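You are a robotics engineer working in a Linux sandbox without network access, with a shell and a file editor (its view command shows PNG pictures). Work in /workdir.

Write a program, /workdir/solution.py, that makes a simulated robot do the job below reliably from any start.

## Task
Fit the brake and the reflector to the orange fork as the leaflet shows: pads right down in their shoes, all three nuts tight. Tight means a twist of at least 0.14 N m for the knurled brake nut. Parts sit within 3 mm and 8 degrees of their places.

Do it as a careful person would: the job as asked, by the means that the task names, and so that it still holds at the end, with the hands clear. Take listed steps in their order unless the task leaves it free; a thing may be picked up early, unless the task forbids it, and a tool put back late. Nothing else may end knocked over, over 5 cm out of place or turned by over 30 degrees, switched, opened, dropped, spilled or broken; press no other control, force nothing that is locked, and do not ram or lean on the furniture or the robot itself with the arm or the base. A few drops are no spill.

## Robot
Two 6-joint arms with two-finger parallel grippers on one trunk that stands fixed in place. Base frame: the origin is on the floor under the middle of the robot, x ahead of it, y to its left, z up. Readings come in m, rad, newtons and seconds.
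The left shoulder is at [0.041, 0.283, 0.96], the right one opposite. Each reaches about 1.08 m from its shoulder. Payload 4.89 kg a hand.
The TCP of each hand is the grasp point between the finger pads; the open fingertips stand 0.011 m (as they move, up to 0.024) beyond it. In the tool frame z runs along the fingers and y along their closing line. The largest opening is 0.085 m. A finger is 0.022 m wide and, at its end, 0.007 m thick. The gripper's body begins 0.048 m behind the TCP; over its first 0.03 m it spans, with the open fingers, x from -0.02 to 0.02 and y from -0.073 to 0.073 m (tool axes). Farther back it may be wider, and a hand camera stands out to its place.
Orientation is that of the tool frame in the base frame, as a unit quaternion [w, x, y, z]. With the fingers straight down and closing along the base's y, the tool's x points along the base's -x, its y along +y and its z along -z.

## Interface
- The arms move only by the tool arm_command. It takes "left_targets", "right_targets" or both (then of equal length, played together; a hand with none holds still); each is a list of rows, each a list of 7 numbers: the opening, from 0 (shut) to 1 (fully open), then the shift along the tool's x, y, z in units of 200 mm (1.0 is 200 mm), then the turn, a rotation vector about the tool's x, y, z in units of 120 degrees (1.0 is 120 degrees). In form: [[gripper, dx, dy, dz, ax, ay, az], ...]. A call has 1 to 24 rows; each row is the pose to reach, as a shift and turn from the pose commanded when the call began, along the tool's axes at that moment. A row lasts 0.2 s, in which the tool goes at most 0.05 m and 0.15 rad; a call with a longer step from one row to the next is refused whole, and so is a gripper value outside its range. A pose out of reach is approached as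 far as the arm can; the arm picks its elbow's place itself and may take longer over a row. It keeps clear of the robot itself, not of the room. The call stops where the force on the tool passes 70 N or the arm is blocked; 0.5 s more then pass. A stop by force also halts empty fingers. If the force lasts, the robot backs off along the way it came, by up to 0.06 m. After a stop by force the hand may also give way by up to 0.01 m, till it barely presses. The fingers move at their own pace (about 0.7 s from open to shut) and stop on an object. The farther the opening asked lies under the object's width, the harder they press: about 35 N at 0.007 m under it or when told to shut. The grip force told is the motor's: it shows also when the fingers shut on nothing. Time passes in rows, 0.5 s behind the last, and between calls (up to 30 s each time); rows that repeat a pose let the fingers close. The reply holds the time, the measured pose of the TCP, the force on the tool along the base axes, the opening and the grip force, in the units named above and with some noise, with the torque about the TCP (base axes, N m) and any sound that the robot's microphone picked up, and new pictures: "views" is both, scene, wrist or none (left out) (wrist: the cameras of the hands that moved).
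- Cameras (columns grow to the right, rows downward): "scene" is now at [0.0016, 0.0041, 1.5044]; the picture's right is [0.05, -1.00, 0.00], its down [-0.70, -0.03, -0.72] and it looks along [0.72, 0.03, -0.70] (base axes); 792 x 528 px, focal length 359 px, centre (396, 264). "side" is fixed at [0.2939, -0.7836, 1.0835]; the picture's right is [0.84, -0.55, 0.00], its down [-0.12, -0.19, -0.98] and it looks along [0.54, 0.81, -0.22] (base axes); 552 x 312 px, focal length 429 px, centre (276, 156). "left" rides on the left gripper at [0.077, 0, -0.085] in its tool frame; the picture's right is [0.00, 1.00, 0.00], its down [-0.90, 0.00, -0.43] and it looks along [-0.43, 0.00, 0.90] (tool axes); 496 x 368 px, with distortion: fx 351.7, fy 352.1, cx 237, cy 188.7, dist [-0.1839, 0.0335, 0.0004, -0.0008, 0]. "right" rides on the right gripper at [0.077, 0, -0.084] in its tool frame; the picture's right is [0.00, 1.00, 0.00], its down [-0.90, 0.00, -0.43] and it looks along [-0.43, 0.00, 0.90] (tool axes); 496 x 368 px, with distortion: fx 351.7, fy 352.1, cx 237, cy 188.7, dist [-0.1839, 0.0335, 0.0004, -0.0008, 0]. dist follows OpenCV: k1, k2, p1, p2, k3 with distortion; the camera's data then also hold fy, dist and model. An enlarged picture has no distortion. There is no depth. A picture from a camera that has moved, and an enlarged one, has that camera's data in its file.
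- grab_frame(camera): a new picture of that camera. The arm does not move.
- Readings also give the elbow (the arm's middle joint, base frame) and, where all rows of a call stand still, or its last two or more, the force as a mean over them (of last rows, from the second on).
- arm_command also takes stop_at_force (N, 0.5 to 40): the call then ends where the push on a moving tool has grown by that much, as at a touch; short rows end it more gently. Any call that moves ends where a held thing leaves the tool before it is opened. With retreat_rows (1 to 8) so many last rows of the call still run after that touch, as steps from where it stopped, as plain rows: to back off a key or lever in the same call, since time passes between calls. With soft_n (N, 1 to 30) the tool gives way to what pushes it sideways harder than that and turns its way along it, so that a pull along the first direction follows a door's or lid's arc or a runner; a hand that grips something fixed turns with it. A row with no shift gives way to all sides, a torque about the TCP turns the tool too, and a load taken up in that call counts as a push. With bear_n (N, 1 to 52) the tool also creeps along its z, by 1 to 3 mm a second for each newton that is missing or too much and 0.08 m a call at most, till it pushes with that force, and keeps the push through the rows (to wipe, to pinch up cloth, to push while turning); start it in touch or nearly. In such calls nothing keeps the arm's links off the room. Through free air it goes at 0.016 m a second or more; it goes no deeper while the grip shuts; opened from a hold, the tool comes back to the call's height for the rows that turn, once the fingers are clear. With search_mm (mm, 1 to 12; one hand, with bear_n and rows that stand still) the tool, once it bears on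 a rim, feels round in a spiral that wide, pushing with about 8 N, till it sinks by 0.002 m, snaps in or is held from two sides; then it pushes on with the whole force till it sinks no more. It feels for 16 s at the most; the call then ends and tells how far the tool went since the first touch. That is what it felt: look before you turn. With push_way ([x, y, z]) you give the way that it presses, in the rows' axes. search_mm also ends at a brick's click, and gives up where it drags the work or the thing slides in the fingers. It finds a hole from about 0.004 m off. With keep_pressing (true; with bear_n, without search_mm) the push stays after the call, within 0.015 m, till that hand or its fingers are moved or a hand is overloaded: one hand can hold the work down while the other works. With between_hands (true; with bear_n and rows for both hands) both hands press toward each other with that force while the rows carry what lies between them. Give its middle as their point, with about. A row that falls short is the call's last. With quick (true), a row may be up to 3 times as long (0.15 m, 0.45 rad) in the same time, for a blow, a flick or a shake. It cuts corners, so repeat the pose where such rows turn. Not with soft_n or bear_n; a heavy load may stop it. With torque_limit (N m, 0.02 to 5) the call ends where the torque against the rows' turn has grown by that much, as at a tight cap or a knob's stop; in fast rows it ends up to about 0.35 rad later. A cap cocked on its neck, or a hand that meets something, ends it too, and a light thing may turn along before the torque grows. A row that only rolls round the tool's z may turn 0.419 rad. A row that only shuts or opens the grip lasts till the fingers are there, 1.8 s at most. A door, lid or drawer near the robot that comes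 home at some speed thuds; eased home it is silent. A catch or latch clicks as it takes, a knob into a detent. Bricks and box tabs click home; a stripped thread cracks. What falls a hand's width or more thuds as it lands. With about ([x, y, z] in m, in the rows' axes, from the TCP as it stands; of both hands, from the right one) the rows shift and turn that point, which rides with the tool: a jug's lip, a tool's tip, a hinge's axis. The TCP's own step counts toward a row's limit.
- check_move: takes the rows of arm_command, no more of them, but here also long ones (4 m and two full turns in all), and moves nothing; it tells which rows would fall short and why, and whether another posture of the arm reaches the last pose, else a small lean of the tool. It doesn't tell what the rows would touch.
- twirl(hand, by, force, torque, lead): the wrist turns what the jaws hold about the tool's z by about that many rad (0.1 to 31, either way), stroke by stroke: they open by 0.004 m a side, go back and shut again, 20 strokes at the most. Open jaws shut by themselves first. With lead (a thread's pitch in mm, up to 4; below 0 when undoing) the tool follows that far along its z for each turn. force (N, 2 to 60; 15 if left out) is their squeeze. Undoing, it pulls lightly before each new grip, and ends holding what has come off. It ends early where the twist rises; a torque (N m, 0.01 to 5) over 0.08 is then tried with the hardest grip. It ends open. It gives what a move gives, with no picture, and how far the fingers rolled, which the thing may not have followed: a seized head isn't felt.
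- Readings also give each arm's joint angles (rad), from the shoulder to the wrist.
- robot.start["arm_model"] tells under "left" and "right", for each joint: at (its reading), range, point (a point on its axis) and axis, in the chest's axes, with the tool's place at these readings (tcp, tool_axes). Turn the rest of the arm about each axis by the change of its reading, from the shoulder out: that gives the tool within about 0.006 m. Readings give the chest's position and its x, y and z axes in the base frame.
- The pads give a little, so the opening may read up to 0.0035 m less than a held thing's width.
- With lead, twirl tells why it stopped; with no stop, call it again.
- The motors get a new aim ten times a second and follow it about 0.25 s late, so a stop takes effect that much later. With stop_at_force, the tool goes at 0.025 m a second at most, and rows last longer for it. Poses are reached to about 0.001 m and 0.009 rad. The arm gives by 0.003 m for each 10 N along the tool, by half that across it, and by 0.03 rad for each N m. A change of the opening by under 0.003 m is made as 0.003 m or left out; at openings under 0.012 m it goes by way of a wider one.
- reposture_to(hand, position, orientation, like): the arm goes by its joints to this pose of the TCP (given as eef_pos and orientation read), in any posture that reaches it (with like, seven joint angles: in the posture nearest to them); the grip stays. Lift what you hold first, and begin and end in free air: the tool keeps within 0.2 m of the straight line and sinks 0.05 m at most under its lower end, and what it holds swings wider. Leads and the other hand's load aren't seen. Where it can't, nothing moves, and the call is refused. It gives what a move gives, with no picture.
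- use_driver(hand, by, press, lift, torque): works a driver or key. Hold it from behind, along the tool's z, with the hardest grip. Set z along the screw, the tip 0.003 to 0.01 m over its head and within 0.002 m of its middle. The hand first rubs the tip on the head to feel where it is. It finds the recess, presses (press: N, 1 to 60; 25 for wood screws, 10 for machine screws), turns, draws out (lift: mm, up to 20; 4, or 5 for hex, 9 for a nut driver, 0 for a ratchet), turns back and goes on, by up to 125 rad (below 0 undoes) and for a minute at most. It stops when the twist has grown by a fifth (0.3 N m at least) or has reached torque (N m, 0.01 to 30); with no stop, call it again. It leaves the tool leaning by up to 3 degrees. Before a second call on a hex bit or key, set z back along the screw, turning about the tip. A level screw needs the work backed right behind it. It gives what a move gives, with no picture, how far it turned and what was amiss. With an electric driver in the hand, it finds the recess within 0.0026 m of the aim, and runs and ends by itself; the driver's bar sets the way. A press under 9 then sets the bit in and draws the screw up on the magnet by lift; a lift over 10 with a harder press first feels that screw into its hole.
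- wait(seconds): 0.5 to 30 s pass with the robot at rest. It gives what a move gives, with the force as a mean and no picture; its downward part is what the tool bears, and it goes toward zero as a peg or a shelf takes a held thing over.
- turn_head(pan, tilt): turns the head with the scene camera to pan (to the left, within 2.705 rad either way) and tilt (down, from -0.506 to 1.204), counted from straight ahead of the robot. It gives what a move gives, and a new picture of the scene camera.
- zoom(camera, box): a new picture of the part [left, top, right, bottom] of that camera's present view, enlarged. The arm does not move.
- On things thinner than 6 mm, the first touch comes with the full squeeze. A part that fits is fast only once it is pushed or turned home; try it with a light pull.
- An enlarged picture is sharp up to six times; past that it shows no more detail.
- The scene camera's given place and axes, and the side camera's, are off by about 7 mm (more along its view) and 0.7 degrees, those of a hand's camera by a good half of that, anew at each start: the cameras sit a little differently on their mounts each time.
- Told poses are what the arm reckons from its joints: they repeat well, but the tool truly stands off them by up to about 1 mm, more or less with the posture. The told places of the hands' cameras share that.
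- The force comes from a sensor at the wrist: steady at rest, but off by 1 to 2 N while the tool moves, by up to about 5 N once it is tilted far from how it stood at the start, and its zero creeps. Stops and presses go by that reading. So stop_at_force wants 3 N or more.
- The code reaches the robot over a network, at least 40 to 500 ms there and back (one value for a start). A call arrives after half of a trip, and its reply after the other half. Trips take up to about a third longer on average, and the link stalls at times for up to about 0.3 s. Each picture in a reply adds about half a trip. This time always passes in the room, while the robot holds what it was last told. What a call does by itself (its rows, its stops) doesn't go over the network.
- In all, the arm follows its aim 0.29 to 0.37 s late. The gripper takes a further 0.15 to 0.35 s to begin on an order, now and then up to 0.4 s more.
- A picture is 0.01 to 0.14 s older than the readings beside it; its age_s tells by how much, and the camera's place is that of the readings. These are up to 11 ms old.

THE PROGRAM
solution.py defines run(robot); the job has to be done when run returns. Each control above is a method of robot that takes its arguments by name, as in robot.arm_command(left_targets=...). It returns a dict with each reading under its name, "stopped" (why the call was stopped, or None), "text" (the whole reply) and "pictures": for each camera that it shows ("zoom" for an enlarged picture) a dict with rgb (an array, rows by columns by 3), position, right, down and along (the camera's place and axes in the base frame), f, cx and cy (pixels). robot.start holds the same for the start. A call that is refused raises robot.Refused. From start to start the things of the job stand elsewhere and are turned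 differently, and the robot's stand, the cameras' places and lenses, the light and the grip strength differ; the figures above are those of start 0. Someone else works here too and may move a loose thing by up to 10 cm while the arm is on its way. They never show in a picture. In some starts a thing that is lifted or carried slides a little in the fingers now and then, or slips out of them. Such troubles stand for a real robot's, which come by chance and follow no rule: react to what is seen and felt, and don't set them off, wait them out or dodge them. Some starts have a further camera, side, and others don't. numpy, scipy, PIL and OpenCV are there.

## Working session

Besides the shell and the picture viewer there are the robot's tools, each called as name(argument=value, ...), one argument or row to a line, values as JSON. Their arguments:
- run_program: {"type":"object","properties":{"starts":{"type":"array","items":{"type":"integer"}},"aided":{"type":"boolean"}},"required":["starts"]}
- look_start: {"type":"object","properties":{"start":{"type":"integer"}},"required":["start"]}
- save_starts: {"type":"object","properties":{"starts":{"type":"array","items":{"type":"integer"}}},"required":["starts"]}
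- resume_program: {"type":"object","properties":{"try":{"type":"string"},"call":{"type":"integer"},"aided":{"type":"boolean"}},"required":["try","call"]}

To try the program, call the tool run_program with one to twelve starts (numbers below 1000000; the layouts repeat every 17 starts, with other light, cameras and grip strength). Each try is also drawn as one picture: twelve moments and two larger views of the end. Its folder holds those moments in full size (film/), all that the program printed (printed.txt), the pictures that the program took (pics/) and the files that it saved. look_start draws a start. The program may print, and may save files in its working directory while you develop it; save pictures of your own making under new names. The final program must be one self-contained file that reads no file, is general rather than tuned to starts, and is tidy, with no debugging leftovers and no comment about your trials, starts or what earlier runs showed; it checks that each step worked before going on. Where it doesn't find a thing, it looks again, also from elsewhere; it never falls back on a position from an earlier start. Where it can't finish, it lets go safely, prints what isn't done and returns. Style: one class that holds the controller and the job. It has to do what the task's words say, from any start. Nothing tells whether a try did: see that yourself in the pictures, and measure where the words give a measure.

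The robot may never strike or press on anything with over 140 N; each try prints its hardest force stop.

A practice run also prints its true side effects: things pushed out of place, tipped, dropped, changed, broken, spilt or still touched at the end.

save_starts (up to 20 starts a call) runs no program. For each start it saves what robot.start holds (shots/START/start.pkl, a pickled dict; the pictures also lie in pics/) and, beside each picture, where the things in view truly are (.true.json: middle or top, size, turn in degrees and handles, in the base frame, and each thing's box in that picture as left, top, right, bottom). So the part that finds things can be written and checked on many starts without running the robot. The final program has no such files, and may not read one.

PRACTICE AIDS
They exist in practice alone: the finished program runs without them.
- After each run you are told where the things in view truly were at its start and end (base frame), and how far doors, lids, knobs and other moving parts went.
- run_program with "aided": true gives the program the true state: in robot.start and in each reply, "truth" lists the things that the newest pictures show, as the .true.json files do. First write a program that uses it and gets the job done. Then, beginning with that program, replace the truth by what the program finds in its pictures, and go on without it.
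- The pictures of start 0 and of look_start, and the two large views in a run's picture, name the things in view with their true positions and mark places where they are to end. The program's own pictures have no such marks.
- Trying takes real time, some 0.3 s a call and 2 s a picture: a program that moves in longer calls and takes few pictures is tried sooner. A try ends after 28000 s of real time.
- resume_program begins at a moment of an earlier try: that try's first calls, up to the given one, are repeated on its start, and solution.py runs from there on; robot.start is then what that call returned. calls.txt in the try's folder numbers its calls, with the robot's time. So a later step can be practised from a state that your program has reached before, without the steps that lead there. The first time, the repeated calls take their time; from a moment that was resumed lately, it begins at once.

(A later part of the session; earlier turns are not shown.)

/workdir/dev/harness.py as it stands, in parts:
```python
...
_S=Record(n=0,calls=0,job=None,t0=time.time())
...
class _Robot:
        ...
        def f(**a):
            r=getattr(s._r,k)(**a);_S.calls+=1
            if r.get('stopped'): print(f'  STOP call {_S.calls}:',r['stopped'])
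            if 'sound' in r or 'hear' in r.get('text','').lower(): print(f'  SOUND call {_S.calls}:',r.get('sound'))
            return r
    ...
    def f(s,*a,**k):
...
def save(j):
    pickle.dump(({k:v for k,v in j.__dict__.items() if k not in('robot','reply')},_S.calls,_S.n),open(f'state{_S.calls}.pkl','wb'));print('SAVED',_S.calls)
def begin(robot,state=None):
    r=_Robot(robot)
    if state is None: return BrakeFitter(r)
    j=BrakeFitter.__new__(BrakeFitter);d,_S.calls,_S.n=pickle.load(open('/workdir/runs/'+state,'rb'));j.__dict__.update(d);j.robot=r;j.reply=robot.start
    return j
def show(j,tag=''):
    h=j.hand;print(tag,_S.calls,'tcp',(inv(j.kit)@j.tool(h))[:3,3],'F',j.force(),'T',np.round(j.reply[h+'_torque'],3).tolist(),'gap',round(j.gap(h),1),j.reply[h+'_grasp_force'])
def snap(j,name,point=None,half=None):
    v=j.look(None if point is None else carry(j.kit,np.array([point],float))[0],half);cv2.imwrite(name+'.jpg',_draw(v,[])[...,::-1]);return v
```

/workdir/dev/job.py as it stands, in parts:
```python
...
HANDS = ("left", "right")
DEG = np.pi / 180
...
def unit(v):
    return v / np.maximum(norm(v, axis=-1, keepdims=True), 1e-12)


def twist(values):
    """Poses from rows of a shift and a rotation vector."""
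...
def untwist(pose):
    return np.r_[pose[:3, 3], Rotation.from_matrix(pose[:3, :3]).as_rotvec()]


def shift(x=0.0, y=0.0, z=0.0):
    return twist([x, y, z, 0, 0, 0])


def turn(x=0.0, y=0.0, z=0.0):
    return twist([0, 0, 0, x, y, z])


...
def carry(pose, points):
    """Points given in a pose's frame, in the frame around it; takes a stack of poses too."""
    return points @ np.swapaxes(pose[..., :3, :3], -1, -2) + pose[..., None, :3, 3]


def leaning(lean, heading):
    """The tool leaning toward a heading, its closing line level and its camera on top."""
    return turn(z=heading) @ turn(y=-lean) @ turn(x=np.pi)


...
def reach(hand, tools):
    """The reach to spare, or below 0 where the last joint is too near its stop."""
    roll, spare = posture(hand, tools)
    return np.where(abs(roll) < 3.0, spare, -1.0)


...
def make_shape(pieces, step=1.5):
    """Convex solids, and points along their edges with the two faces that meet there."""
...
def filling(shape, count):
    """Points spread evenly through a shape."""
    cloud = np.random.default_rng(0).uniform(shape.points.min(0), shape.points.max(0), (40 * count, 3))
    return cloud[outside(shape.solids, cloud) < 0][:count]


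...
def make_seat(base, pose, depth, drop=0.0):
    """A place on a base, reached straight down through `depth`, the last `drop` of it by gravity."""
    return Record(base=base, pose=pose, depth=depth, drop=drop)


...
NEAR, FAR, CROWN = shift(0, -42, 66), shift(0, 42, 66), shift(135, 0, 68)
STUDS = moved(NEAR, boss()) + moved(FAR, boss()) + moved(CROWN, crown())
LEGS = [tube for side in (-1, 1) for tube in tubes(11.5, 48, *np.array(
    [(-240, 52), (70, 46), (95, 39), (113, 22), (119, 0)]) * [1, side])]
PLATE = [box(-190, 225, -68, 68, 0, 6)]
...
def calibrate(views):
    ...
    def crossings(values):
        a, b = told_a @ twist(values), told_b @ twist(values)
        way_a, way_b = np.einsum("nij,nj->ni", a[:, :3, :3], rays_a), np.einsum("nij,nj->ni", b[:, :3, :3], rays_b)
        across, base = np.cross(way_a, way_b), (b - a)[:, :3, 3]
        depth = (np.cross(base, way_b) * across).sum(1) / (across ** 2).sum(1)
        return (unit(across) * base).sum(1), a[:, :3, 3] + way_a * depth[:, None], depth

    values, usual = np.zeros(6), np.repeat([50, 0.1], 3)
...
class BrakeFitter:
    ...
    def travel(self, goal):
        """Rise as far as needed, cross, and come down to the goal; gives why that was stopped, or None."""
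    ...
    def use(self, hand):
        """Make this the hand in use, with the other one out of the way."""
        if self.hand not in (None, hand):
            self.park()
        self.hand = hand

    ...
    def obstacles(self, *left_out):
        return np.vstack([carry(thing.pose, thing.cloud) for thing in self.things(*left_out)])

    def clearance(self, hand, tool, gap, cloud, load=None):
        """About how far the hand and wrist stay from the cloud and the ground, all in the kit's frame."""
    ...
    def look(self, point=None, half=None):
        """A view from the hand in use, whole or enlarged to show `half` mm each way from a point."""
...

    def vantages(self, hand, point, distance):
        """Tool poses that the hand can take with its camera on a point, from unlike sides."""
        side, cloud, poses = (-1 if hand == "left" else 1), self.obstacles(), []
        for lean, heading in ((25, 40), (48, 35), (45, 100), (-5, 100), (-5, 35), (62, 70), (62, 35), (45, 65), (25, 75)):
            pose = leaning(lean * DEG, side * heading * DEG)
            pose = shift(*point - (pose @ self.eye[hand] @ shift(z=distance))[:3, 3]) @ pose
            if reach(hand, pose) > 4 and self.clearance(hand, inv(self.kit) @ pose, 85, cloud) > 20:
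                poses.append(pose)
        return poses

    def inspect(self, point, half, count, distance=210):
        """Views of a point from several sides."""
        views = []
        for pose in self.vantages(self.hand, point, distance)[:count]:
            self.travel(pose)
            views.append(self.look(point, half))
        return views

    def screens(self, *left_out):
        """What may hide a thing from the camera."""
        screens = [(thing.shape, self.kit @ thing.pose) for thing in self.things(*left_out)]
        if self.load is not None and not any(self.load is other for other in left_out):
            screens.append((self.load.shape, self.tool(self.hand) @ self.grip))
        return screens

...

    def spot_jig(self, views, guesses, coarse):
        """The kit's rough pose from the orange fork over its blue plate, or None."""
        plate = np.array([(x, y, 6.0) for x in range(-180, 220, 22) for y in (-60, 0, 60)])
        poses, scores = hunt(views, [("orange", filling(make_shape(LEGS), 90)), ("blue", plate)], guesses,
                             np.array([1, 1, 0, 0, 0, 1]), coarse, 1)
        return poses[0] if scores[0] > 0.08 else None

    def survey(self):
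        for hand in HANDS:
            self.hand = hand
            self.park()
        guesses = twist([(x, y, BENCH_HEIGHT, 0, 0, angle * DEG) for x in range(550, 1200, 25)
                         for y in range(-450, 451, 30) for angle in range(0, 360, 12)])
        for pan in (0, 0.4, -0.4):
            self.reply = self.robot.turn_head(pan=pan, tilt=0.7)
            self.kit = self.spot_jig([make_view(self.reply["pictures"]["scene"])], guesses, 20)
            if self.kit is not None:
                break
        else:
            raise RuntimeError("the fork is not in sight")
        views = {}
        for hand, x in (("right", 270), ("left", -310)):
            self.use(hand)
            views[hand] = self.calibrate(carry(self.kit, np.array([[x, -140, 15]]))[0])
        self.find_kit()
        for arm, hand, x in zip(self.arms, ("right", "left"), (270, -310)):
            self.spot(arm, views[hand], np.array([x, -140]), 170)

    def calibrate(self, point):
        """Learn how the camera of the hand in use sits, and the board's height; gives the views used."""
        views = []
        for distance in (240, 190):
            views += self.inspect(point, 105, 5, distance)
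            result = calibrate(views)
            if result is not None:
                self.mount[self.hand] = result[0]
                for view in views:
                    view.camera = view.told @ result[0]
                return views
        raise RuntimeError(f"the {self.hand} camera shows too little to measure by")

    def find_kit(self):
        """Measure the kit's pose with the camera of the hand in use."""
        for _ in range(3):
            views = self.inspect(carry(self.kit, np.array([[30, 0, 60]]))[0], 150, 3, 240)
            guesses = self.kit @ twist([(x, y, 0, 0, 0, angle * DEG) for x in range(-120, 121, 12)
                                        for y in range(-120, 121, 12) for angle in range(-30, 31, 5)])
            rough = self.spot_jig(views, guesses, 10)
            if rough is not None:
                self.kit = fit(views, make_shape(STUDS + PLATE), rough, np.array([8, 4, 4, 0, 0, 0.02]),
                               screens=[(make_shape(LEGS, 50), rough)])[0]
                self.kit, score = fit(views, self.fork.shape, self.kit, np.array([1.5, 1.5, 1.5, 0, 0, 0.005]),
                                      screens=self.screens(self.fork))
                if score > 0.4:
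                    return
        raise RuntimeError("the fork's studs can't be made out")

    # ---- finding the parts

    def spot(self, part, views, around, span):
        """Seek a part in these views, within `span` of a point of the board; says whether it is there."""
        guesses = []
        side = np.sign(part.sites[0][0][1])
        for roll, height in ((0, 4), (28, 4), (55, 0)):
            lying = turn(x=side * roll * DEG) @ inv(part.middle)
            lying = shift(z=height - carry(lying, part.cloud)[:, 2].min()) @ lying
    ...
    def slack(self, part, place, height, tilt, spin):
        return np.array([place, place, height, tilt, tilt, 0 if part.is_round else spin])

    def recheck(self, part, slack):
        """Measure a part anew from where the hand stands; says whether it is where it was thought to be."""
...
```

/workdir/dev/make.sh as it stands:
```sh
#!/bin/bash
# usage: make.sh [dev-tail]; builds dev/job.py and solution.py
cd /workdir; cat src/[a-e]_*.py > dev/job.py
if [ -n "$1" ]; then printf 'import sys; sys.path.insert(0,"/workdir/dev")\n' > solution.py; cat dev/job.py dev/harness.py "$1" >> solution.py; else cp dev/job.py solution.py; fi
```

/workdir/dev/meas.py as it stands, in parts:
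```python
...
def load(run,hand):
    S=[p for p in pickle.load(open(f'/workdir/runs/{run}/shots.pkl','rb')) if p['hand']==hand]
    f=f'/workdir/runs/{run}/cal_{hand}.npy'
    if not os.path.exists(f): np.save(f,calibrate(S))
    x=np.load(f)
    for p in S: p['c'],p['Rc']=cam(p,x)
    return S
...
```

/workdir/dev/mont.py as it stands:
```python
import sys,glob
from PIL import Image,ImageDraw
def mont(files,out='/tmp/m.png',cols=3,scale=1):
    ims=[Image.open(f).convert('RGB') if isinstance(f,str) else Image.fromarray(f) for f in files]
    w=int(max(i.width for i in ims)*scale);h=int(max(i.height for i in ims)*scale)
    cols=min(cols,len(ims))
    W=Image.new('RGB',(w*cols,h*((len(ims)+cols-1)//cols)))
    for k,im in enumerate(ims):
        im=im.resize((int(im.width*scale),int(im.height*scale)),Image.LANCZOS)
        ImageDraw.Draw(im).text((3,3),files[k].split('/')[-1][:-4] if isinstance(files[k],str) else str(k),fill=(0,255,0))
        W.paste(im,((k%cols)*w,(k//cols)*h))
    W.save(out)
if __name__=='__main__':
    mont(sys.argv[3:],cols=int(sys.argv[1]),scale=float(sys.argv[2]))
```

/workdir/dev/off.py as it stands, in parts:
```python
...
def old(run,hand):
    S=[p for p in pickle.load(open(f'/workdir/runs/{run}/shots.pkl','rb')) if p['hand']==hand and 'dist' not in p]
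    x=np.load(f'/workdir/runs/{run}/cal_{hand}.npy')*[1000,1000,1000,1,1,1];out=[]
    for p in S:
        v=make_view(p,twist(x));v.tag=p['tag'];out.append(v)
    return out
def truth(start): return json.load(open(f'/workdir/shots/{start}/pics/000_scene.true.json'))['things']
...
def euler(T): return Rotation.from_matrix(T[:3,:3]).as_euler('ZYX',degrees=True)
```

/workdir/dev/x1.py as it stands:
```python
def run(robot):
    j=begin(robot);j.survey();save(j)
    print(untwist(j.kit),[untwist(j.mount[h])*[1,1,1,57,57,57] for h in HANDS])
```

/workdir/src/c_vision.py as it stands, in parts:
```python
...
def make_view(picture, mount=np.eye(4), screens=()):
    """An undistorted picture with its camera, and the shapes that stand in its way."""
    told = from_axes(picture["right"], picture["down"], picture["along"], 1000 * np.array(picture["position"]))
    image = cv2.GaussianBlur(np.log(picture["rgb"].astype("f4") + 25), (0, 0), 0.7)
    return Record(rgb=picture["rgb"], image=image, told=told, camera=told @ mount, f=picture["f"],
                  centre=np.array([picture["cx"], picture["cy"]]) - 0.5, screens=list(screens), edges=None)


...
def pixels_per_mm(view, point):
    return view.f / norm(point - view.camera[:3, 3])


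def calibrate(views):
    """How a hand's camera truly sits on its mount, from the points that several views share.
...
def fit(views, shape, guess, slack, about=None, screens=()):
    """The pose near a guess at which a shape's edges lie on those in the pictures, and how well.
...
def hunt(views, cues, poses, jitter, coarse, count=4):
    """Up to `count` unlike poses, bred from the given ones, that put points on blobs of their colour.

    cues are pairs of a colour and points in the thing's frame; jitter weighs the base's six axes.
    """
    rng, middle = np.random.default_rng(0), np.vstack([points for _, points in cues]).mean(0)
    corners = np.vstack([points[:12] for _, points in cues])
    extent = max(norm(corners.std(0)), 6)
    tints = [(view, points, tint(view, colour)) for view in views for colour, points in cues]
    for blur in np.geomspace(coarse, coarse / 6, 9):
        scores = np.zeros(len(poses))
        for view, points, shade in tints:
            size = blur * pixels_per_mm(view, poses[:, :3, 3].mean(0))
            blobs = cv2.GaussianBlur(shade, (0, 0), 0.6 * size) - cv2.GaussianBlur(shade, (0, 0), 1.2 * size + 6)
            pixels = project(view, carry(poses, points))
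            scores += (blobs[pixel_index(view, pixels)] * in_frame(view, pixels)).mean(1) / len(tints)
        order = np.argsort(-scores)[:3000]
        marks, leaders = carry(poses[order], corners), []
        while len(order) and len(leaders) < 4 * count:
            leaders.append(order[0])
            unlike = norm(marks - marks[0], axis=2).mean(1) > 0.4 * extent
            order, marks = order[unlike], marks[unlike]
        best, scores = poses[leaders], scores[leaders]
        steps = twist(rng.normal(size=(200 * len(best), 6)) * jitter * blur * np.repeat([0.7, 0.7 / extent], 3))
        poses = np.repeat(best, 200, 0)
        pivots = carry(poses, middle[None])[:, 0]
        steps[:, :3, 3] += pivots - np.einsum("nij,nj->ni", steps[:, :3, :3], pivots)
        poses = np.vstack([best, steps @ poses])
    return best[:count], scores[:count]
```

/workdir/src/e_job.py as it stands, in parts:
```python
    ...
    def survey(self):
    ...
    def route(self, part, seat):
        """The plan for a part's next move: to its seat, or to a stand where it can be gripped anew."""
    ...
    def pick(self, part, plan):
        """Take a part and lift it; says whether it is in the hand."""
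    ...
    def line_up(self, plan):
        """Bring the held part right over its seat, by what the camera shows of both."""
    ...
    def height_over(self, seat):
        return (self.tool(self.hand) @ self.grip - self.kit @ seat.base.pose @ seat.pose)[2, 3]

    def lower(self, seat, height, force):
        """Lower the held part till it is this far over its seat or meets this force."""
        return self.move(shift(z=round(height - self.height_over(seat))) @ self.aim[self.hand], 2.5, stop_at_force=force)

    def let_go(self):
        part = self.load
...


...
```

run_program(
  starts=[0],
  aided=true,
)

```text
start 0: the program crashed; ended at 84 s after 42 calls; force stops 0; side effects: none; picture: runs/010_start0/film.png
truly, at the start (base frame, m): cradle brake arm middle [0.73, 0.344, 0.743], turned 16.0 degrees; clamp brake arm middle [0.689, -0.214, 0.745], turned -92.0 degrees; brake pad middle [0.71, 0.13, 0.769], turned -90.0 degrees; boss washer middle [0.7, 0.03, 0.752], turned -90.0 degrees; booster sleeve middle [0.755, 0.03, 0.757], turned -90.0 degrees; brake pad middle [0.71, 0.085, 0.769], turned -90.0 degrees; boss washer middle [0.7, -0.018, 0.752], turned -90.0 degrees; booster sleeve middle [0.755, -0.018, 0.757], turned -90.0 degrees; brake booster middle [0.885, 0.309, 0.753], turned -90.0 degrees; white reflector middle [0.885, -0.393, 0.754], turned -90.0 degrees; knurled brake nut middle [0.725, -0.085, 0.756], turned -90.0 degrees; knurled brake nut middle [0.725, -0.135, 0.756], turned -90.0 degrees; knurled brake nut middle [0.726, -0.185, 0.756], turned -83.0 degrees
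truly, at the end (base frame, m): cradle brake arm middle [0.73, 0.344, 0.743], turned 16.0 degrees; clamp brake arm middle [0.689, -0.214, 0.745], turned -92.0 degrees; brake pad middle [0.71, 0.13, 0.769], turned -90.0 degrees; boss washer middle [0.7, 0.03, 0.752], turned -90.0 degrees; booster sleeve middle [0.755, 0.03, 0.757], turned -90.0 degrees; brake pad middle [0.71, 0.085, 0.769], turned -90.0 degrees; boss washer middle [0.7, -0.018, 0.752], turned -90.0 degrees; booster sleeve middle [0.755, -0.018, 0.757], turned -90.0 degrees; brake booster middle [0.885, 0.309, 0.753], turned -90.0 degrees; white reflector middle [0.885, -0.393, 0.754], turned -90.0 degrees; knurled brake nut middle [0.725, -0.085, 0.756], turned -90.0 degrees; knurled brake nut middle [0.725, -0.135, 0.756], turned -90.0 degrees; knurled brake nut middle [0.726, -0.185, 0.756], turned -83.0 degrees; fork jig middle [0.885, -0.038, 0.793], turned -90.0 degrees; brake board middle [0.81, -0.035, 0.759], turned -90.0 degrees; leaflet middle [1.146, -0.08, 0.863], turned -90.0 degrees
13 t=27 calibrate :  gap 85.2 F [-0.1  0.2 -1.1] (13s)
24 t=47 calibrate :  gap 85.2 F [ 1.9 -1.9  1.9] (12s)
Traceback (most recent call last):
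  File "solution.py", line 1039, in run
    j=begin(robot);j.survey();save(j)
                   ~~~~~~~~^^
  File "solution.py", line 1015, in f
    t=time.time();r=g(s,*a,**k)
                    ~^^^^^^^^^^
  File "solution.py", line 757, in survey
    self.find_kit()
    ~~~~~~~~~~~~~^^
  File "solution.py", line 1015, in f
    t=time.time();r=g(s,*a,**k)
                    ~^^^^^^^^^^
  File "solution.py", line 788, in find_kit
    raise RuntimeError("the fork's studs can't be made out")
RuntimeError: the fork's studs can't be made out
```

```bash
cd /workdir; ls runs/010_start0/pics | grep png | tr '\n' ' '; python3 dev/mont.py 4 0.7 $(ls runs/010_start0/pics/*zoom.png | head -13 | tail -8)
```

```text
000_left.png 000_right.png 000_scene.png 000_side.png 004_scene.png 006_zoom.png 009_zoom.png 011_zoom.png 014_zoom.png 016_zoom.png 020_zoom.png 022_zoom.png 025_zoom.png 028_zoom.png 030_zoom.png 033_zoom.png 035_zoom.png 038_zoom.png 041_zoom.png 043_zoom.png 046_zoom.png 049_zoom.png 051_zoom.png 054_zoom.png 
```

View /tmp/m.png

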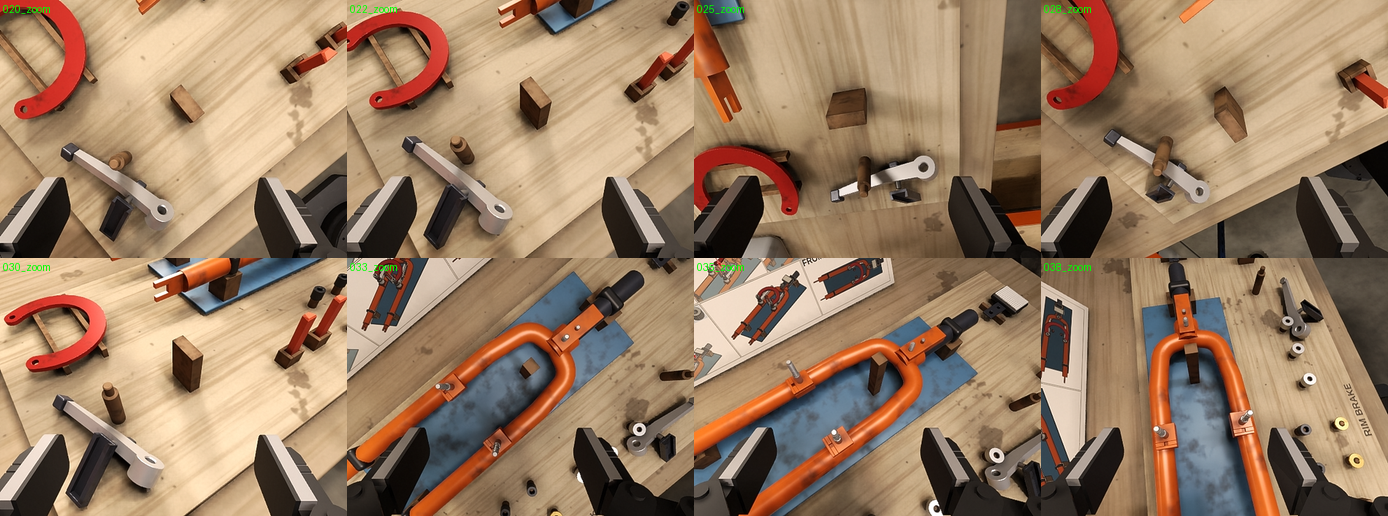

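```bash
cd /workdir; cat runs/010_start0/pics/033_zoom.json; echo; python3 - <<'E'
s=open('src/c_vision.py').read()
s=s.replace('''            size = blur * pixels_per_mm(view, poses[:, :3, 3].mean(0))
            blobs = cv2.GaussianBlur(shade, (0, 0), 0.6 * size) - cv2.GaussianBlur(shade, (0, 0), 1.2 * size + 6)
''','''            scale = pixels_per_mm(view, poses[:, :3, 3].mean(0))
            blobs = (cv2.GaussianBlur(shade, (0, 0), 0.6 * blur * scale)
                     - cv2.GaussianBlur(shade, (0, 0), (1.2 * blur + 0.6 * coarse) * scale))
''')
open('src/c_vision.py','w').write(s)
E
dev/make.sh dev/x1.py
cat >> dev/off.py <<'E'
from PIL import Image
def pic(f,mount=np.eye(4)):
    d=json.load(open(f[:-4]+'.json'));d['rgb']=np.array(Image.open(f).convert('RGB'));return make_view(d,mount)
E
cat > /tmp/a.py <<'E'
exec(open('/workdir/dev/off.py').read())
import glob
F=sorted(glob.glob('/workdir/runs/010_start0/pics/*zoom.png'))
r=calibrate([pic(f) for f in F[5:10]]);print(untwist(r[0])*[1,1,1,57.3,57.3,57.3],len(r[1]),np.median(r[1][:,2]),np.load('/workdir/runs/006_start0/cal_left.npy')*[1e3,1e3,1e3,57.3,57.3,57.3])
r2=calibrate([pic(f) for f in F[5:13]]);print(untwist(r2[0])*[1,1,1,57.3,57.3,57.3],len(r2[1]))
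V=[pic(f,r[0]) for f in F[10:13]]
K=shift(885,-35,739)@turn(z=-np.pi/2)
plate = np.array([(x, y, 6.0) for x in range(-180, 220, 22) for y in (-60, 0, 60)])
cues=[("orange", filling(make_shape(LEGS), 90)), ("blue", plate)]
g=K@shift(33,20)@twist([(x, y, 0, 0, 0, angle * DEG) for x in range(-120, 121, 12) for y in range(-120, 121, 12) for angle in range(-30, 31, 5)])
P,sc=hunt(V,cues,g,np.array([1,1,0,0,0,1]),20,2);print(sc,untwist(inv(K)@P[0]))
T,q=fit(V,make_shape(STUDS+PLATE),P[0],np.array([8,4,4,0,0,.02]),screens=[(make_shape(LEGS,50),P[0])]);print(untwist(inv(K)@T),q)
T,q=fit(V,make_shape(STUDS),T,np.array([1.5,1.5,1.5,0,0,.005]));print(untwist(inv(K)@T),q)
grid=twist([(x,y,740,0,0,a) for x in range(550,1200,25) for y in range(-450,451,30) for a in np.arange(0,360,12)*DEG])
for s in range(0,17,2):
    st=pickle.load(open(f'/workdir/shots/{s}/start.pkl','rb'));v=make_view(st['pictures']['scene'])
    P,sc=hunt([v],cues,grid,np.array([1,1,0,0,0,1]),20,2)
    w=[t for t in truth(s) if t['name']=='white reflector'][0]['centre']
    print(s,P[0][:3,3]-[w[0]*1000,w[1]*1000+358,739],euler(P[0])[0].round(1),sc)
E
python3 /tmp/a.py
```

```text
{"position": [0.8853, -0.0801, 1.0404], "right": [-0.6443, -0.7647, -0.0035], "down": [-0.7647, 0.6443, 0.0092], "along": [-0.0048, 0.0086, -1.0], "f": 291.6, "cx": 233.1, "cy": 190.0, "age_s": 0.034}
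[  0.83  -0.06 240.47 -42.14 -61.98 127.44] 818 754.8308549007365 [ 6.56  0.22  0.63  0.02 -0.22 -0.09]
[  0.64  -0.26 239.02  -9.3    0.1    8.4 ] 889
[0.04 0.03] [216.26 120.97  -0.     0.     0.     0.8 ]
[216.11 123.48  -0.9    0.     0.     0.83] 0.10168499956157892
[216.23 123.52  -0.34   0.    -0.     0.83] 0.12617533304370365
0 [  2.23 -14.81   1.  ] -88.5 [0.24 0.19]
2 [ -0.84 -11.14   1.  ] -91.7 [0.23 0.2 ]
4 [-5.58  0.1   1.  ] -89.4 [0.2  0.16]
6 [ 5.23 -9.79  1.  ] -88.7 [0.21 0.17]
8 [12.5   8.71  1.  ] -89.3 [0.23 0.19]
10 [-0.59  4.96  1.  ] -89.9 [0.24 0.2 ]
12 [-6.06 -2.93  1.  ] -89.0 [0.21 0.18]
14 [-6.3  -7.56  1.  ] -90.4 [0.2  0.16]
16 [-12.27  -4.25   1.  ] -90.2 [0.18 0.15]
```

```bash
cd /workdir; python3 - <<'E'
s=open('src/c_vision.py').read()
s=s.replace('''        return (unit(across) * base).sum(1), a[:, :3, 3] + way_a * depth[:, None], depth
''','''        return (unit(across) * base).sum(1) * 220 / depth, a[:, :3, 3] + way_a * depth[:, None], depth
''')
open('src/c_vision.py','w').write(s)
s=open('src/d_control.py').read()
a=s.index('    def vantages');b=s.index('    def screens')
s=s[:a]+'''    def vantages(self, hand, point, distance):
        """Tool poses that the hand can take with its camera on a point, from unlike sides and distances."""
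        side, cloud, poses = (-1 if hand == "left" else 1), self.obstacles(), []
        for lean, heading, farther in ((25, 40, 0.2), (50, 35, -0.1), (45, 100, 0.15), (-5, 100, -0.1), (-5, 35, 0.1),
                                       (62, 70, 0.1), (62, 35, 0.25), (45, 65, -0.1), (25, 75, 0)):
            pose = leaning(lean * DEG, side * heading * DEG)
            pose = shift(*point - (pose @ self.eye[hand] @ shift(z=distance * (1 + farther)))[:3, 3]) @ pose
            if reach(hand, pose) > 4 and self.clearance(hand, inv(self.kit) @ pose, 85, cloud) > 20:
                poses.append(pose)
        return poses

    def inspect(self, point, half, count, distance=220):
        """Views of a point of the kit's frame from several sides."""
        point, views = carry(self.kit, np.array([point]))[0], []
        self.opening[self.hand] = 85
        for pose in self.vantages(self.hand, point, distance)[:count]:
            self.travel(pose)
            views.append(self.look(point, half))
        return views

'''+s[b:]
open('src/d_control.py','w').write(s)
s=open('src/e_job.py').read()
a=s.index('        views = {}\n');b=s.index('    # ---- finding the parts')
s=s[:a]+'''        views = {}
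        for hand, x in (("right", 270), ("left", -320)):
            self.use(hand)
            views[hand] = self.calibrate(np.array([x, -150, 15]))
        self.find_kit()
        for arm, hand, x in zip(self.arms, ("right", "left"), (270, -320)):
            self.spot(arm, views[hand], np.array([x, -150]), 170)

    def calibrate(self, point):
        """Learn how the camera of the hand in use sits on its mount; gives the views used."""
        views = []
        for distance, half in ((270, 130), (200, 75), (230, 90)):
            views += self.inspect(point, half, 5 if views else 3, distance)
            result = calibrate(views) if len(views) > 5 else None
            if result is not None:
                self.mount[self.hand] = result[0]
                for view in views:
                    view.camera = view.told @ result[0]
                return views
        raise RuntimeError(f"the {self.hand} camera shows too little to measure by")

    def find_kit(self):
        """Measure the kit's pose with the camera of the hand in use."""
        for distance in (220, 260, 300):
            views = self.inspect(np.array([40, 0, 60]), 0.5 * distance, 3, distance)
            guesses = self.kit @ twist([(x, y, 0, 0, 0, angle * DEG) for x in range(-120, 121, 15)
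                                        for y in range(-120, 121, 15) for angle in range(-30, 31, 6)])
            rough = self.spot_jig(views, guesses)
            if rough is not None:
                self.kit = fit(views, make_shape(STUDS + PLATE), rough, np.array([8, 4, 4, 0, 0, 0.02]),
                               screens=[(make_shape(LEGS, 50), rough)])[0]
                self.kit, score = fit(views, self.fork.shape, self.kit, np.array([1.5, 1.5, 1.5, 0, 0, 0.005]),
                                      screens=self.screens(self.fork))
                if score > 0.4:
                    return
        raise RuntimeError("the fork's studs can't be made out")

'''+s[b:]
s=s.replace('def spot_jig(self, views, guesses, coarse):','def spot_jig(self, views, guesses):').replace('np.array([1, 1, 0, 0, 0, 1]), coarse, 1)','np.array([1, 1, 0, 0, 0, 1]), 20, 1)').replace('["scene"])], guesses, 20)','["scene"])], guesses)')
open('src/e_job.py','w').write(s)
E
dev/make.sh dev/x1.py
```

```text
(no output)
```

run_program(
  starts=[0],
  aided=true,
)

```text
start 0: the program ran to its end; ended at 83 s after 42 calls; force stops 0; side effects: none; picture: runs/011_start0/film.png
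truly, at the start (base frame, m): cradle brake arm middle [0.73, 0.344, 0.743], turned 16.0 degrees; clamp brake arm middle [0.689, -0.214, 0.745], turned -92.0 degrees; brake pad middle [0.71, 0.13, 0.769], turned -90.0 degrees; boss washer middle [0.7, 0.03, 0.752], turned -90.0 degrees; booster sleeve middle [0.755, 0.03, 0.757], turned -90.0 degrees; brake pad middle [0.71, 0.085, 0.769], turned -90.0 degrees; boss washer middle [0.7, -0.018, 0.752], turned -90.0 degrees; booster sleeve middle [0.755, -0.018, 0.757], turned -90.0 degrees; brake booster middle [0.885, 0.309, 0.753], turned -90.0 degrees; white reflector middle [0.885, -0.393, 0.754], turned -90.0 degrees; knurled brake nut middle [0.725, -0.085, 0.756], turned -90.0 degrees; knurled brake nut middle [0.725, -0.135, 0.756], turned -90.0 degrees; knurled brake nut middle [0.726, -0.185, 0.756], turned -83.0 degrees
truly, at the end (base frame, m): cradle brake arm middle [0.73, 0.344, 0.743], turned 16.0 degrees; clamp brake arm middle [0.689, -0.214, 0.745], turned -92.0 degrees; brake pad middle [0.71, 0.13, 0.769], turned -90.0 degrees; boss washer middle [0.7, 0.03, 0.752], turned -90.0 degrees; booster sleeve middle [0.755, 0.03, 0.757], turned -90.0 degrees; brake pad middle [0.71, 0.085, 0.769], turned -90.0 degrees; boss washer middle [0.7, -0.018, 0.752], turned -90.0 degrees; booster sleeve middle [0.755, -0.018, 0.757], turned -90.0 degrees; brake booster middle [0.885, 0.309, 0.753], turned -90.0 degrees; white reflector middle [0.885, -0.393, 0.754], turned -90.0 degrees; knurled brake nut middle [0.725, -0.085, 0.756], turned -90.0 degrees; knurled brake nut middle [0.725, -0.135, 0.756], turned -90.0 degrees; knurled brake nut middle [0.726, -0.185, 0.756], turned -83.0 degrees; fork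 jig middle [0.885, -0.038, 0.793], turned -90.0 degrees; brake board middle [0.81, -0.035, 0.759], turned -90.0 degrees; leaflet middle [1.146, -0.08, 0.863], turned -90.0 degrees
19 t=38 calibrate :  gap 85.2 F [-0.2  0.4 -0.9] (22s)
36 t=69 calibrate :  gap 85.2 F [ 2.6 -1.7  1.2] (22s)
  fit001 find_kit q=0.62 [-7.5  1.4 -1.9 -0.   0.   0. ]
  fit002 find_kit q=0.64 [ 0.  -0.  -0.2 -0.   0.   0.2]
42 t=82 find_kit :  gap 85.2 F [ 0.9 -0.8 -1.3] (11s)
  fit003 spot q=0.18 [ 0.7  0.5 -2.9 -6.6 -3.   3.9]
  fit004 spot q=0.69 [-0.5  2.1  1.7  8.4  1.1 -1.6]
  fit005 spot q=0.16 [ 1.3 -1.8 -5.5 -6.7  0.8 -4. ]
42 t=82 spot clamp arm: True gap 85.2 F [ 0.9 -0.8 -1.3] (5s)
  fit006 spot q=0.65 [-0.   1.7 -1.7  3.9  2.  -1.4]
  fit007 spot q=0.21 [ 1.8  2.3  0.5  5.9  0.7 -2.6]
  fit008 spot q=0.19 [-0.4 -2.5 -0.5  3.9 -0.6 -1.7]
42 t=82 spot cradle arm: True gap 85.2 F [ 0.9 -0.8 -1.3] (5s)
42 t=82 survey :  gap 85.2 F [ 0.9 -0.8 -1.3] (75s)
SAVED 42
[885.06 -32.73 737.9   -0.     0.    -1.55] [array([ 6.61,  1.01,  0.25,  0.18, -0.24, -0.99]), array([  0.8 ,  -0.13, -10.52,   0.25,  -0.01,   0.37])]
```

```bash
cd /workdir; cat > /tmp/a.py <<'E'
exec(open('/workdir/dev/off.py').read())
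import glob
_ls=job.least_squares
def ls(*a,**k):
    r=_ls(*a,**k)
    if k['f_scale']<.5:
        J=r.jac;n=len(r.fun)-6;s=1.48*np.median(abs(r.fun));print('   n',n,'s %.2f'%s,'sd',np.sqrt(np.diag(np.linalg.inv(J.T@J)))*s*[1,1,1,57,57,57],'cost',r.cost,r.nfev,r.status)
    return r
job.least_squares=ls
F=sorted(glob.glob('/workdir/runs/011_start0/pics/*zoom.png'));print(len(F))
sh=lambda r:print(untwist(r[0])*[1,1,1,57.3,57.3,57.3],len(r[1]),np.median(r[1][:,2]))
sh(calibrate([pic(f) for f in F[8:16]]));sh(calibrate([pic(f) for f in F[8:]]))
V=old('006_start0','left');sh(calibrate(V[:14]));sh(calibrate(V[:45]))
print(np.load('/workdir/runs/006_start0/cal_left.npy')*[1e3,1e3,1e3,57.3,57.3,57.3])
sh(calibrate([pic(f) for f in F[:8]]));sh(calibrate(old('006_start0','right')))
print(np.load('/workdir/runs/006_start0/cal_right.npy')*[1e3,1e3,1e3,57.3,57.3,57.3])
E
python3 /tmp/a.py
```

```text
19
   n 1662 s 0.30 sd [0.1  0.13 0.27 0.03 0.02 0.05] cost 71.56308591688972 6 2
[ 6.61  1.01  0.25  0.18 -0.24 -1.  ] 1299 739.0342313864301
   n 1905 s 0.31 sd [0.09 0.1  0.28 0.02 0.02 0.05] cost 80.6395951549577 7 2
[ 6.75  0.72  0.35  0.1  -0.24 -0.89] 1504 739.1544700906993
   n 1452 s 0.56 sd [0.25 0.27 0.17 0.06 0.05 0.03] cost 100.31107618954822 7 2
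[ 5.57  0.71  0.68  0.19  0.   -0.1 ] 856 739.0001188965362
   n 2896 s 0.52 sd [0.12 0.16 0.1  0.03 0.02 0.01] cost 209.3579704686596 6 2
[ 6.29  0.04  0.71 -0.   -0.16 -0.09] 1779 738.8436620435266
[ 6.56  0.22  0.63  0.02 -0.22 -0.09]
   n 990 s 0.35 sd [0.14 0.21 0.6  0.04 0.03 0.11] cost 52.214975653405055 5 2
[  0.8   -0.13 -10.52   0.25  -0.01   0.38] 695 739.1208476363629
   n 1430 s 0.47 sd [0.23 0.16 0.15 0.04 0.03 0.02] cost 101.26511472079405 5 2
[  0.89  -0.77 -10.24   0.08   0.     0.32] 885 748.8137332025425
[  0.59  -0.95 -10.45   0.05   0.03   0.31]
```

```bash
cd /workdir; python3 - <<'E'
s=open('src/d_control.py').read()
a=s.index('    def vantages');b=s.index('    def screens')
s=s[:a]+'''    def vantages(self, hand, point, distance):
        """Tool poses that the hand can take with its camera on a point, from unlike sides and distances."""
        side, cloud = (-1 if hand == "left" else 1), self.obstacles()
        for lean, heading, farther in ((25, 40, 0.2), (50, 35, -0.1), (45, 100, 0.15), (-5, 100, -0.1), (-5, 35, 0.1),
                                       (62, 70, 0.1), (62, 35, 0.25), (45, 65, -0.1), (25, 75, 0)):
            pose = leaning(lean * DEG, side * heading * DEG)
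            pose = shift(*point - (pose @ self.eye[hand] @ shift(z=distance * (1 + farther)))[:3, 3]) @ pose
            if reach(hand, pose) > 4 and self.clearance(hand, inv(self.kit) @ pose, 85, cloud) > 20:
                yield pose

    def inspect(self, point, half, count, distance=210):
        """Views of a point of the kit's frame from several sides."""
        point, views = carry(self.kit, np.array([point]))[0], []
        self.opening[self.hand] = 85
        for pose in itertools.islice(self.vantages(self.hand, point, distance), count):
            self.travel(pose)
            views.append(self.look(point, half))
        return views

'''+s[b:]
open('src/d_control.py','w').write(s)
s=open('src/e_job.py').read()
s=s.replace('''        views = []
        for distance, half in ((270, 130), (200, 75), (230, 90)):
            views += self.inspect(point, half, 5 if views else 3, distance)
            result = calibrate(views) if len(views) > 5 else None
''','''        views = [view for aside in ((-70, -25, 0), (0, 45, 20), (70, -25, 0))
                 for view in self.inspect(point + aside, 140, 1)]
        for distance, half in ((210, 80), (250, 100)):
            views += self.inspect(point, half, 5, distance)
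            result = calibrate(views)
''')
open('src/e_job.py','w').write(s)
E
cat > dev/x1.py <<'E'
def run(robot):
    j=begin(robot);j.survey();save(j)
    print(untwist(j.kit)*[1,1,1,57.3,57.3,57.3],[untwist(j.mount[h])*[1,1,1,57,57,57] for h in HANDS])
    arm=j.arms[0];seat=make_seat(j.fork,FAR,43)
    plan=j.route(arm,seat)
    if j.pick(arm,plan) and j.line_up(plan):
        save(j);snap(j,'hover',(10,30,110),45)
        for h in (36,20,12,3,-1):
            st=j.lower(plan.seat,h,6);show(j,f'h={j.height_over(plan.seat):.1f}')
            if st: break
        snap(j,'down',(10,30,82),45)
        if j.height_over(plan.seat)<4: j.let_go();snap(j,'free',(30,30,82),60);save(j)
E
dev/make.sh dev/x1.py
```

```text
(no output)
```

run_program(
  starts=[0],
  aided=true,
)

```text
start 0: the program ran to its end; ended at 130 s after 67 calls; force stops 0; side effects: none; picture: runs/012_start0/film.png
truly, at the start (base frame, m): cradle brake arm middle [0.73, 0.344, 0.743], turned 16.0 degrees; clamp brake arm middle [0.689, -0.214, 0.745], turned -92.0 degrees; brake pad middle [0.71, 0.13, 0.769], turned -90.0 degrees; boss washer middle [0.7, 0.03, 0.752], turned -90.0 degrees; booster sleeve middle [0.755, 0.03, 0.757], turned -90.0 degrees; brake pad middle [0.71, 0.085, 0.769], turned -90.0 degrees; boss washer middle [0.7, -0.018, 0.752], turned -90.0 degrees; booster sleeve middle [0.755, -0.018, 0.757], turned -90.0 degrees; brake booster middle [0.885, 0.309, 0.753], turned -90.0 degrees; white reflector middle [0.885, -0.393, 0.754], turned -90.0 degrees; knurled brake nut middle [0.725, -0.085, 0.756], turned -90.0 degrees; knurled brake nut middle [0.725, -0.135, 0.756], turned -90.0 degrees; knurled brake nut middle [0.726, -0.185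, 0.756], turned -83.0 degrees
truly, at the end (base frame, m): cradle brake arm middle [0.73, 0.344, 0.743], turned 16.0 degrees; clamp brake arm middle [0.923, -0.079, 0.796], turned -91.0 degrees; brake pad middle [0.71, 0.13, 0.769], turned -90.0 degrees; boss washer middle [0.7, 0.03, 0.752], turned -90.0 degrees; booster sleeve middle [0.755, 0.03, 0.757], turned -90.0 degrees; brake pad middle [0.71, 0.085, 0.769], turned -90.0 degrees; boss washer middle [0.7, -0.018, 0.752], turned -90.0 degrees; booster sleeve middle [0.755, -0.018, 0.757], turned -90.0 degrees; brake booster middle [0.885, 0.309, 0.753], turned -90.0 degrees; white reflector middle [0.885, -0.393, 0.754], turned -90.0 degrees; knurled brake nut middle [0.725, -0.085, 0.756], turned -90.0 degrees; knurled brake nut middle [0.725, -0.135, 0.756], turned -90.0 degrees; knurled brake nut middle [0.725, -0.185, 0.756], turned -83.0 degrees; fork jig middle [0.885, -0.038, 0.793], turned -90.0 degrees; brake board middle [0.81, -0.035, 0.759], turned -90.0 degrees; leaflet middle [1.146, -0.08, 0.863], turned -90.0 degrees
19 t=34 calibrate :  gap 85.2 F [-0.3  0.8 -1.7] (19s)
36 t=60 calibrate :  gap 85.2 F [ 2.6 -2.3  0.5] (18s)
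  fit001 find_kit q=0.60 [-6.7  1.8 -1.8 -0.   0.   0.1]
  fit002 find_kit q=0.61 [ 0.   0.2 -0.2 -0.   0.   0. ]
42 t=72 find_kit :  gap 85.2 F [ 0.9 -0.9 -0.6] (11s)
  fit003 spot q=0.17 [  1.6  -2.9  -0.8 -10.   -0.9  -1. ]
  fit004 spot q=0.64 [ 1.2  5.3 -1.5 -5.7 -2.  -6.3]
  fit005 spot q=0.21 [ 4.1  1.5 -5.4  4.3 -0.4  1.3]
42 t=72 spot clamp arm: True gap 85.2 F [ 0.9 -0.9 -0.6] (5s)
  fit006 spot q=0.70 [ 0.2  1.3 -2.5  0.8  2.5 -2.2]
  fit007 spot q=0.30 [-0.2 -1.7  2.2  6.2  7.   2.8]
  fit008 spot q=0.18 [-0.9 -1.8  0.5  8.7 -1.3 -2.3]
42 t=72 spot cradle arm: True gap 85.2 F [ 0.9 -0.9 -0.6] (5s)
42 t=72 survey :  gap 85.2 F [ 0.9 -0.9 -0.6] (69s)
SAVED 42
[885.99 -32.84 738.01   0.     0.   -89.97] [array([ 6.61,  0.84, -0.16,  0.13, -0.23, -0.06]), array([  0.77,  -0.4 , -10.05,   0.14,   0.03,   0.29])]
42 t=72 route clamp arm: cost 1.08 right w18 seat fork [lean 41 az 177 camz 0.7 spare 68][lean 12 az 0 camz -0.2 spare 54] (2s)
  fit009 recheck q=0.73 [ 0.   0.2 -0.5  0.4  0.1 -0.1]
52 t=107 pick clamp arm: True gap 18.0 F [-1.   0.5 -3. ] (26s)
  fit010 measure_load q=0.44 [-0.1  0.2  0.2 -0.3 -0.5  0. ]
  fit011 measure_base q=0.65 [ 0.  -2.   0.2  0.   0.  -0. ]
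57 t=116 line_up : True gap 18.0 F [ 0.3  1.1 -1.9] (12s)
SAVED 57
59 t=118 lower :  gap 18.0 F [ 0.9  0.5 -1.9] (2s)
h=35.9 59 tcp [ 29.87  13.85 129.41] F [ 0.9  0.5 -1.9] T [-0.04, 0.09, -0.01] gap 18.0 28.8
60 t=120 lower :  gap 18.0 F [ 0.1  0.7 -1.8] (3s)
h=20.8 60 tcp [ 29.97  14.35 114.31] F [ 0.1  0.7 -1.8] T [-0.07, -0.01, -0.02] gap 18.0 28.4
61 t=122 lower :  gap 18.0 F [ 0.3  0.4 -1.3] (3s)
h=10.9 61 tcp [ 30.07  13.65 104.51] F [ 0.3  0.4 -1.3] T [-0.02, 0.01, -0.01] gap 18.0 29.1
62 t=124 lower :  gap 18.0 F [ 0.8  0.8 -1.5] (3s)
h=2.8 62 tcp [30.07 13.75 96.31] F [ 0.8  0.8 -1.5] T [-0.08, 0.07, -0.03] gap 18.0 28.4
63 t=125 lower :  gap 18.0 F [0.6 0.9 1.3] (3s)
h=0.8 63 tcp [30.17 14.05 94.11] F [0.6 0.9 1.3] T [0.01, -0.06, -0.01] gap 18.0 28.4
66 t=129 let_go :  gap 24.4 F [ 0.9  0.3 -1. ] (5s)
SAVED 67
```

```bash
cd /workdir/runs/012_start0; python3 ../../dev/mont.py 3 1 f009*.jpg f010*.jpg f011*.jpg hover.jpg down.jpg free.jpg
```

```text
(no output)
```

View /tmp/m.png

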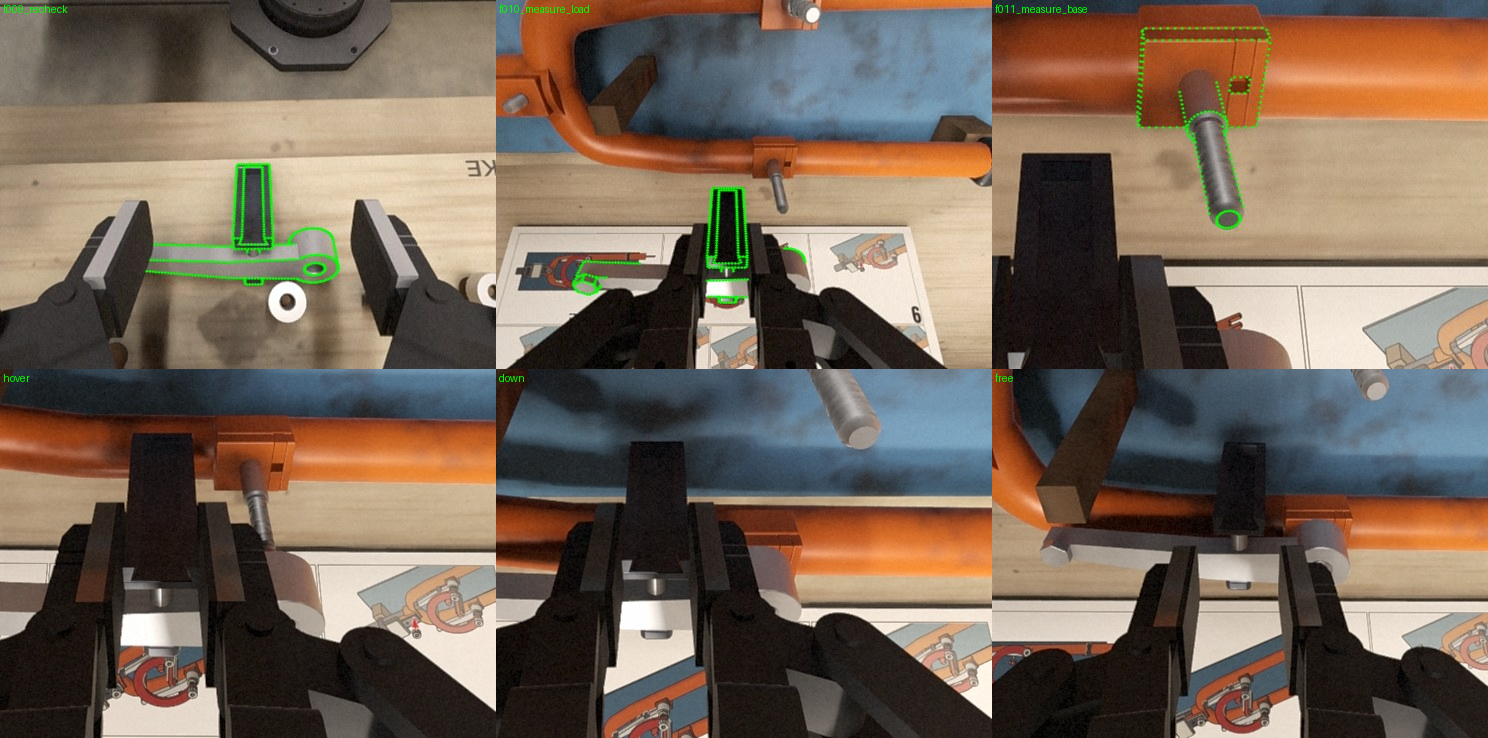

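```bash
cd /workdir; cat > dev/x2.py <<'E'
def go(j,part,seat,steps,force=6):
    plan=j.route(part,seat)
    if plan.cost==np.inf: raise SystemExit
    assert j.pick(part,plan) and j.line_up(plan)
    save(j);s=plan.seat
    for h in [h for h in steps if h<s.depth and h>s.drop]+[s.drop-1]:
        st=j.lower(s,h,force);show(j,f'h={j.height_over(s):.1f}')
        if st: break
    snap(j,f'down{_S.calls}',(s.base.pose@s.pose)[:3,3]+[10,0,15],45)
    assert j.height_over(s)<s.drop+3
    j.let_go();part.pose=s.base.pose@s.pose;j.recheck(part,j.slack(part,1,1,.03,.04));save(j)
    return s is seat
def run(robot):
    j=begin(robot,'012_start0/state67.pkl')
    j.recheck(j.arms[0],j.slack(j.arms[0],1,1,.01,.04))
    seat=make_seat(j.fork,NEAR,43)
    for i in range(2):
        if go(j,j.arms[1],seat,(36,20,12,3)): break
E
dev/make.sh dev/x2.py
```

```text
(no output)
```

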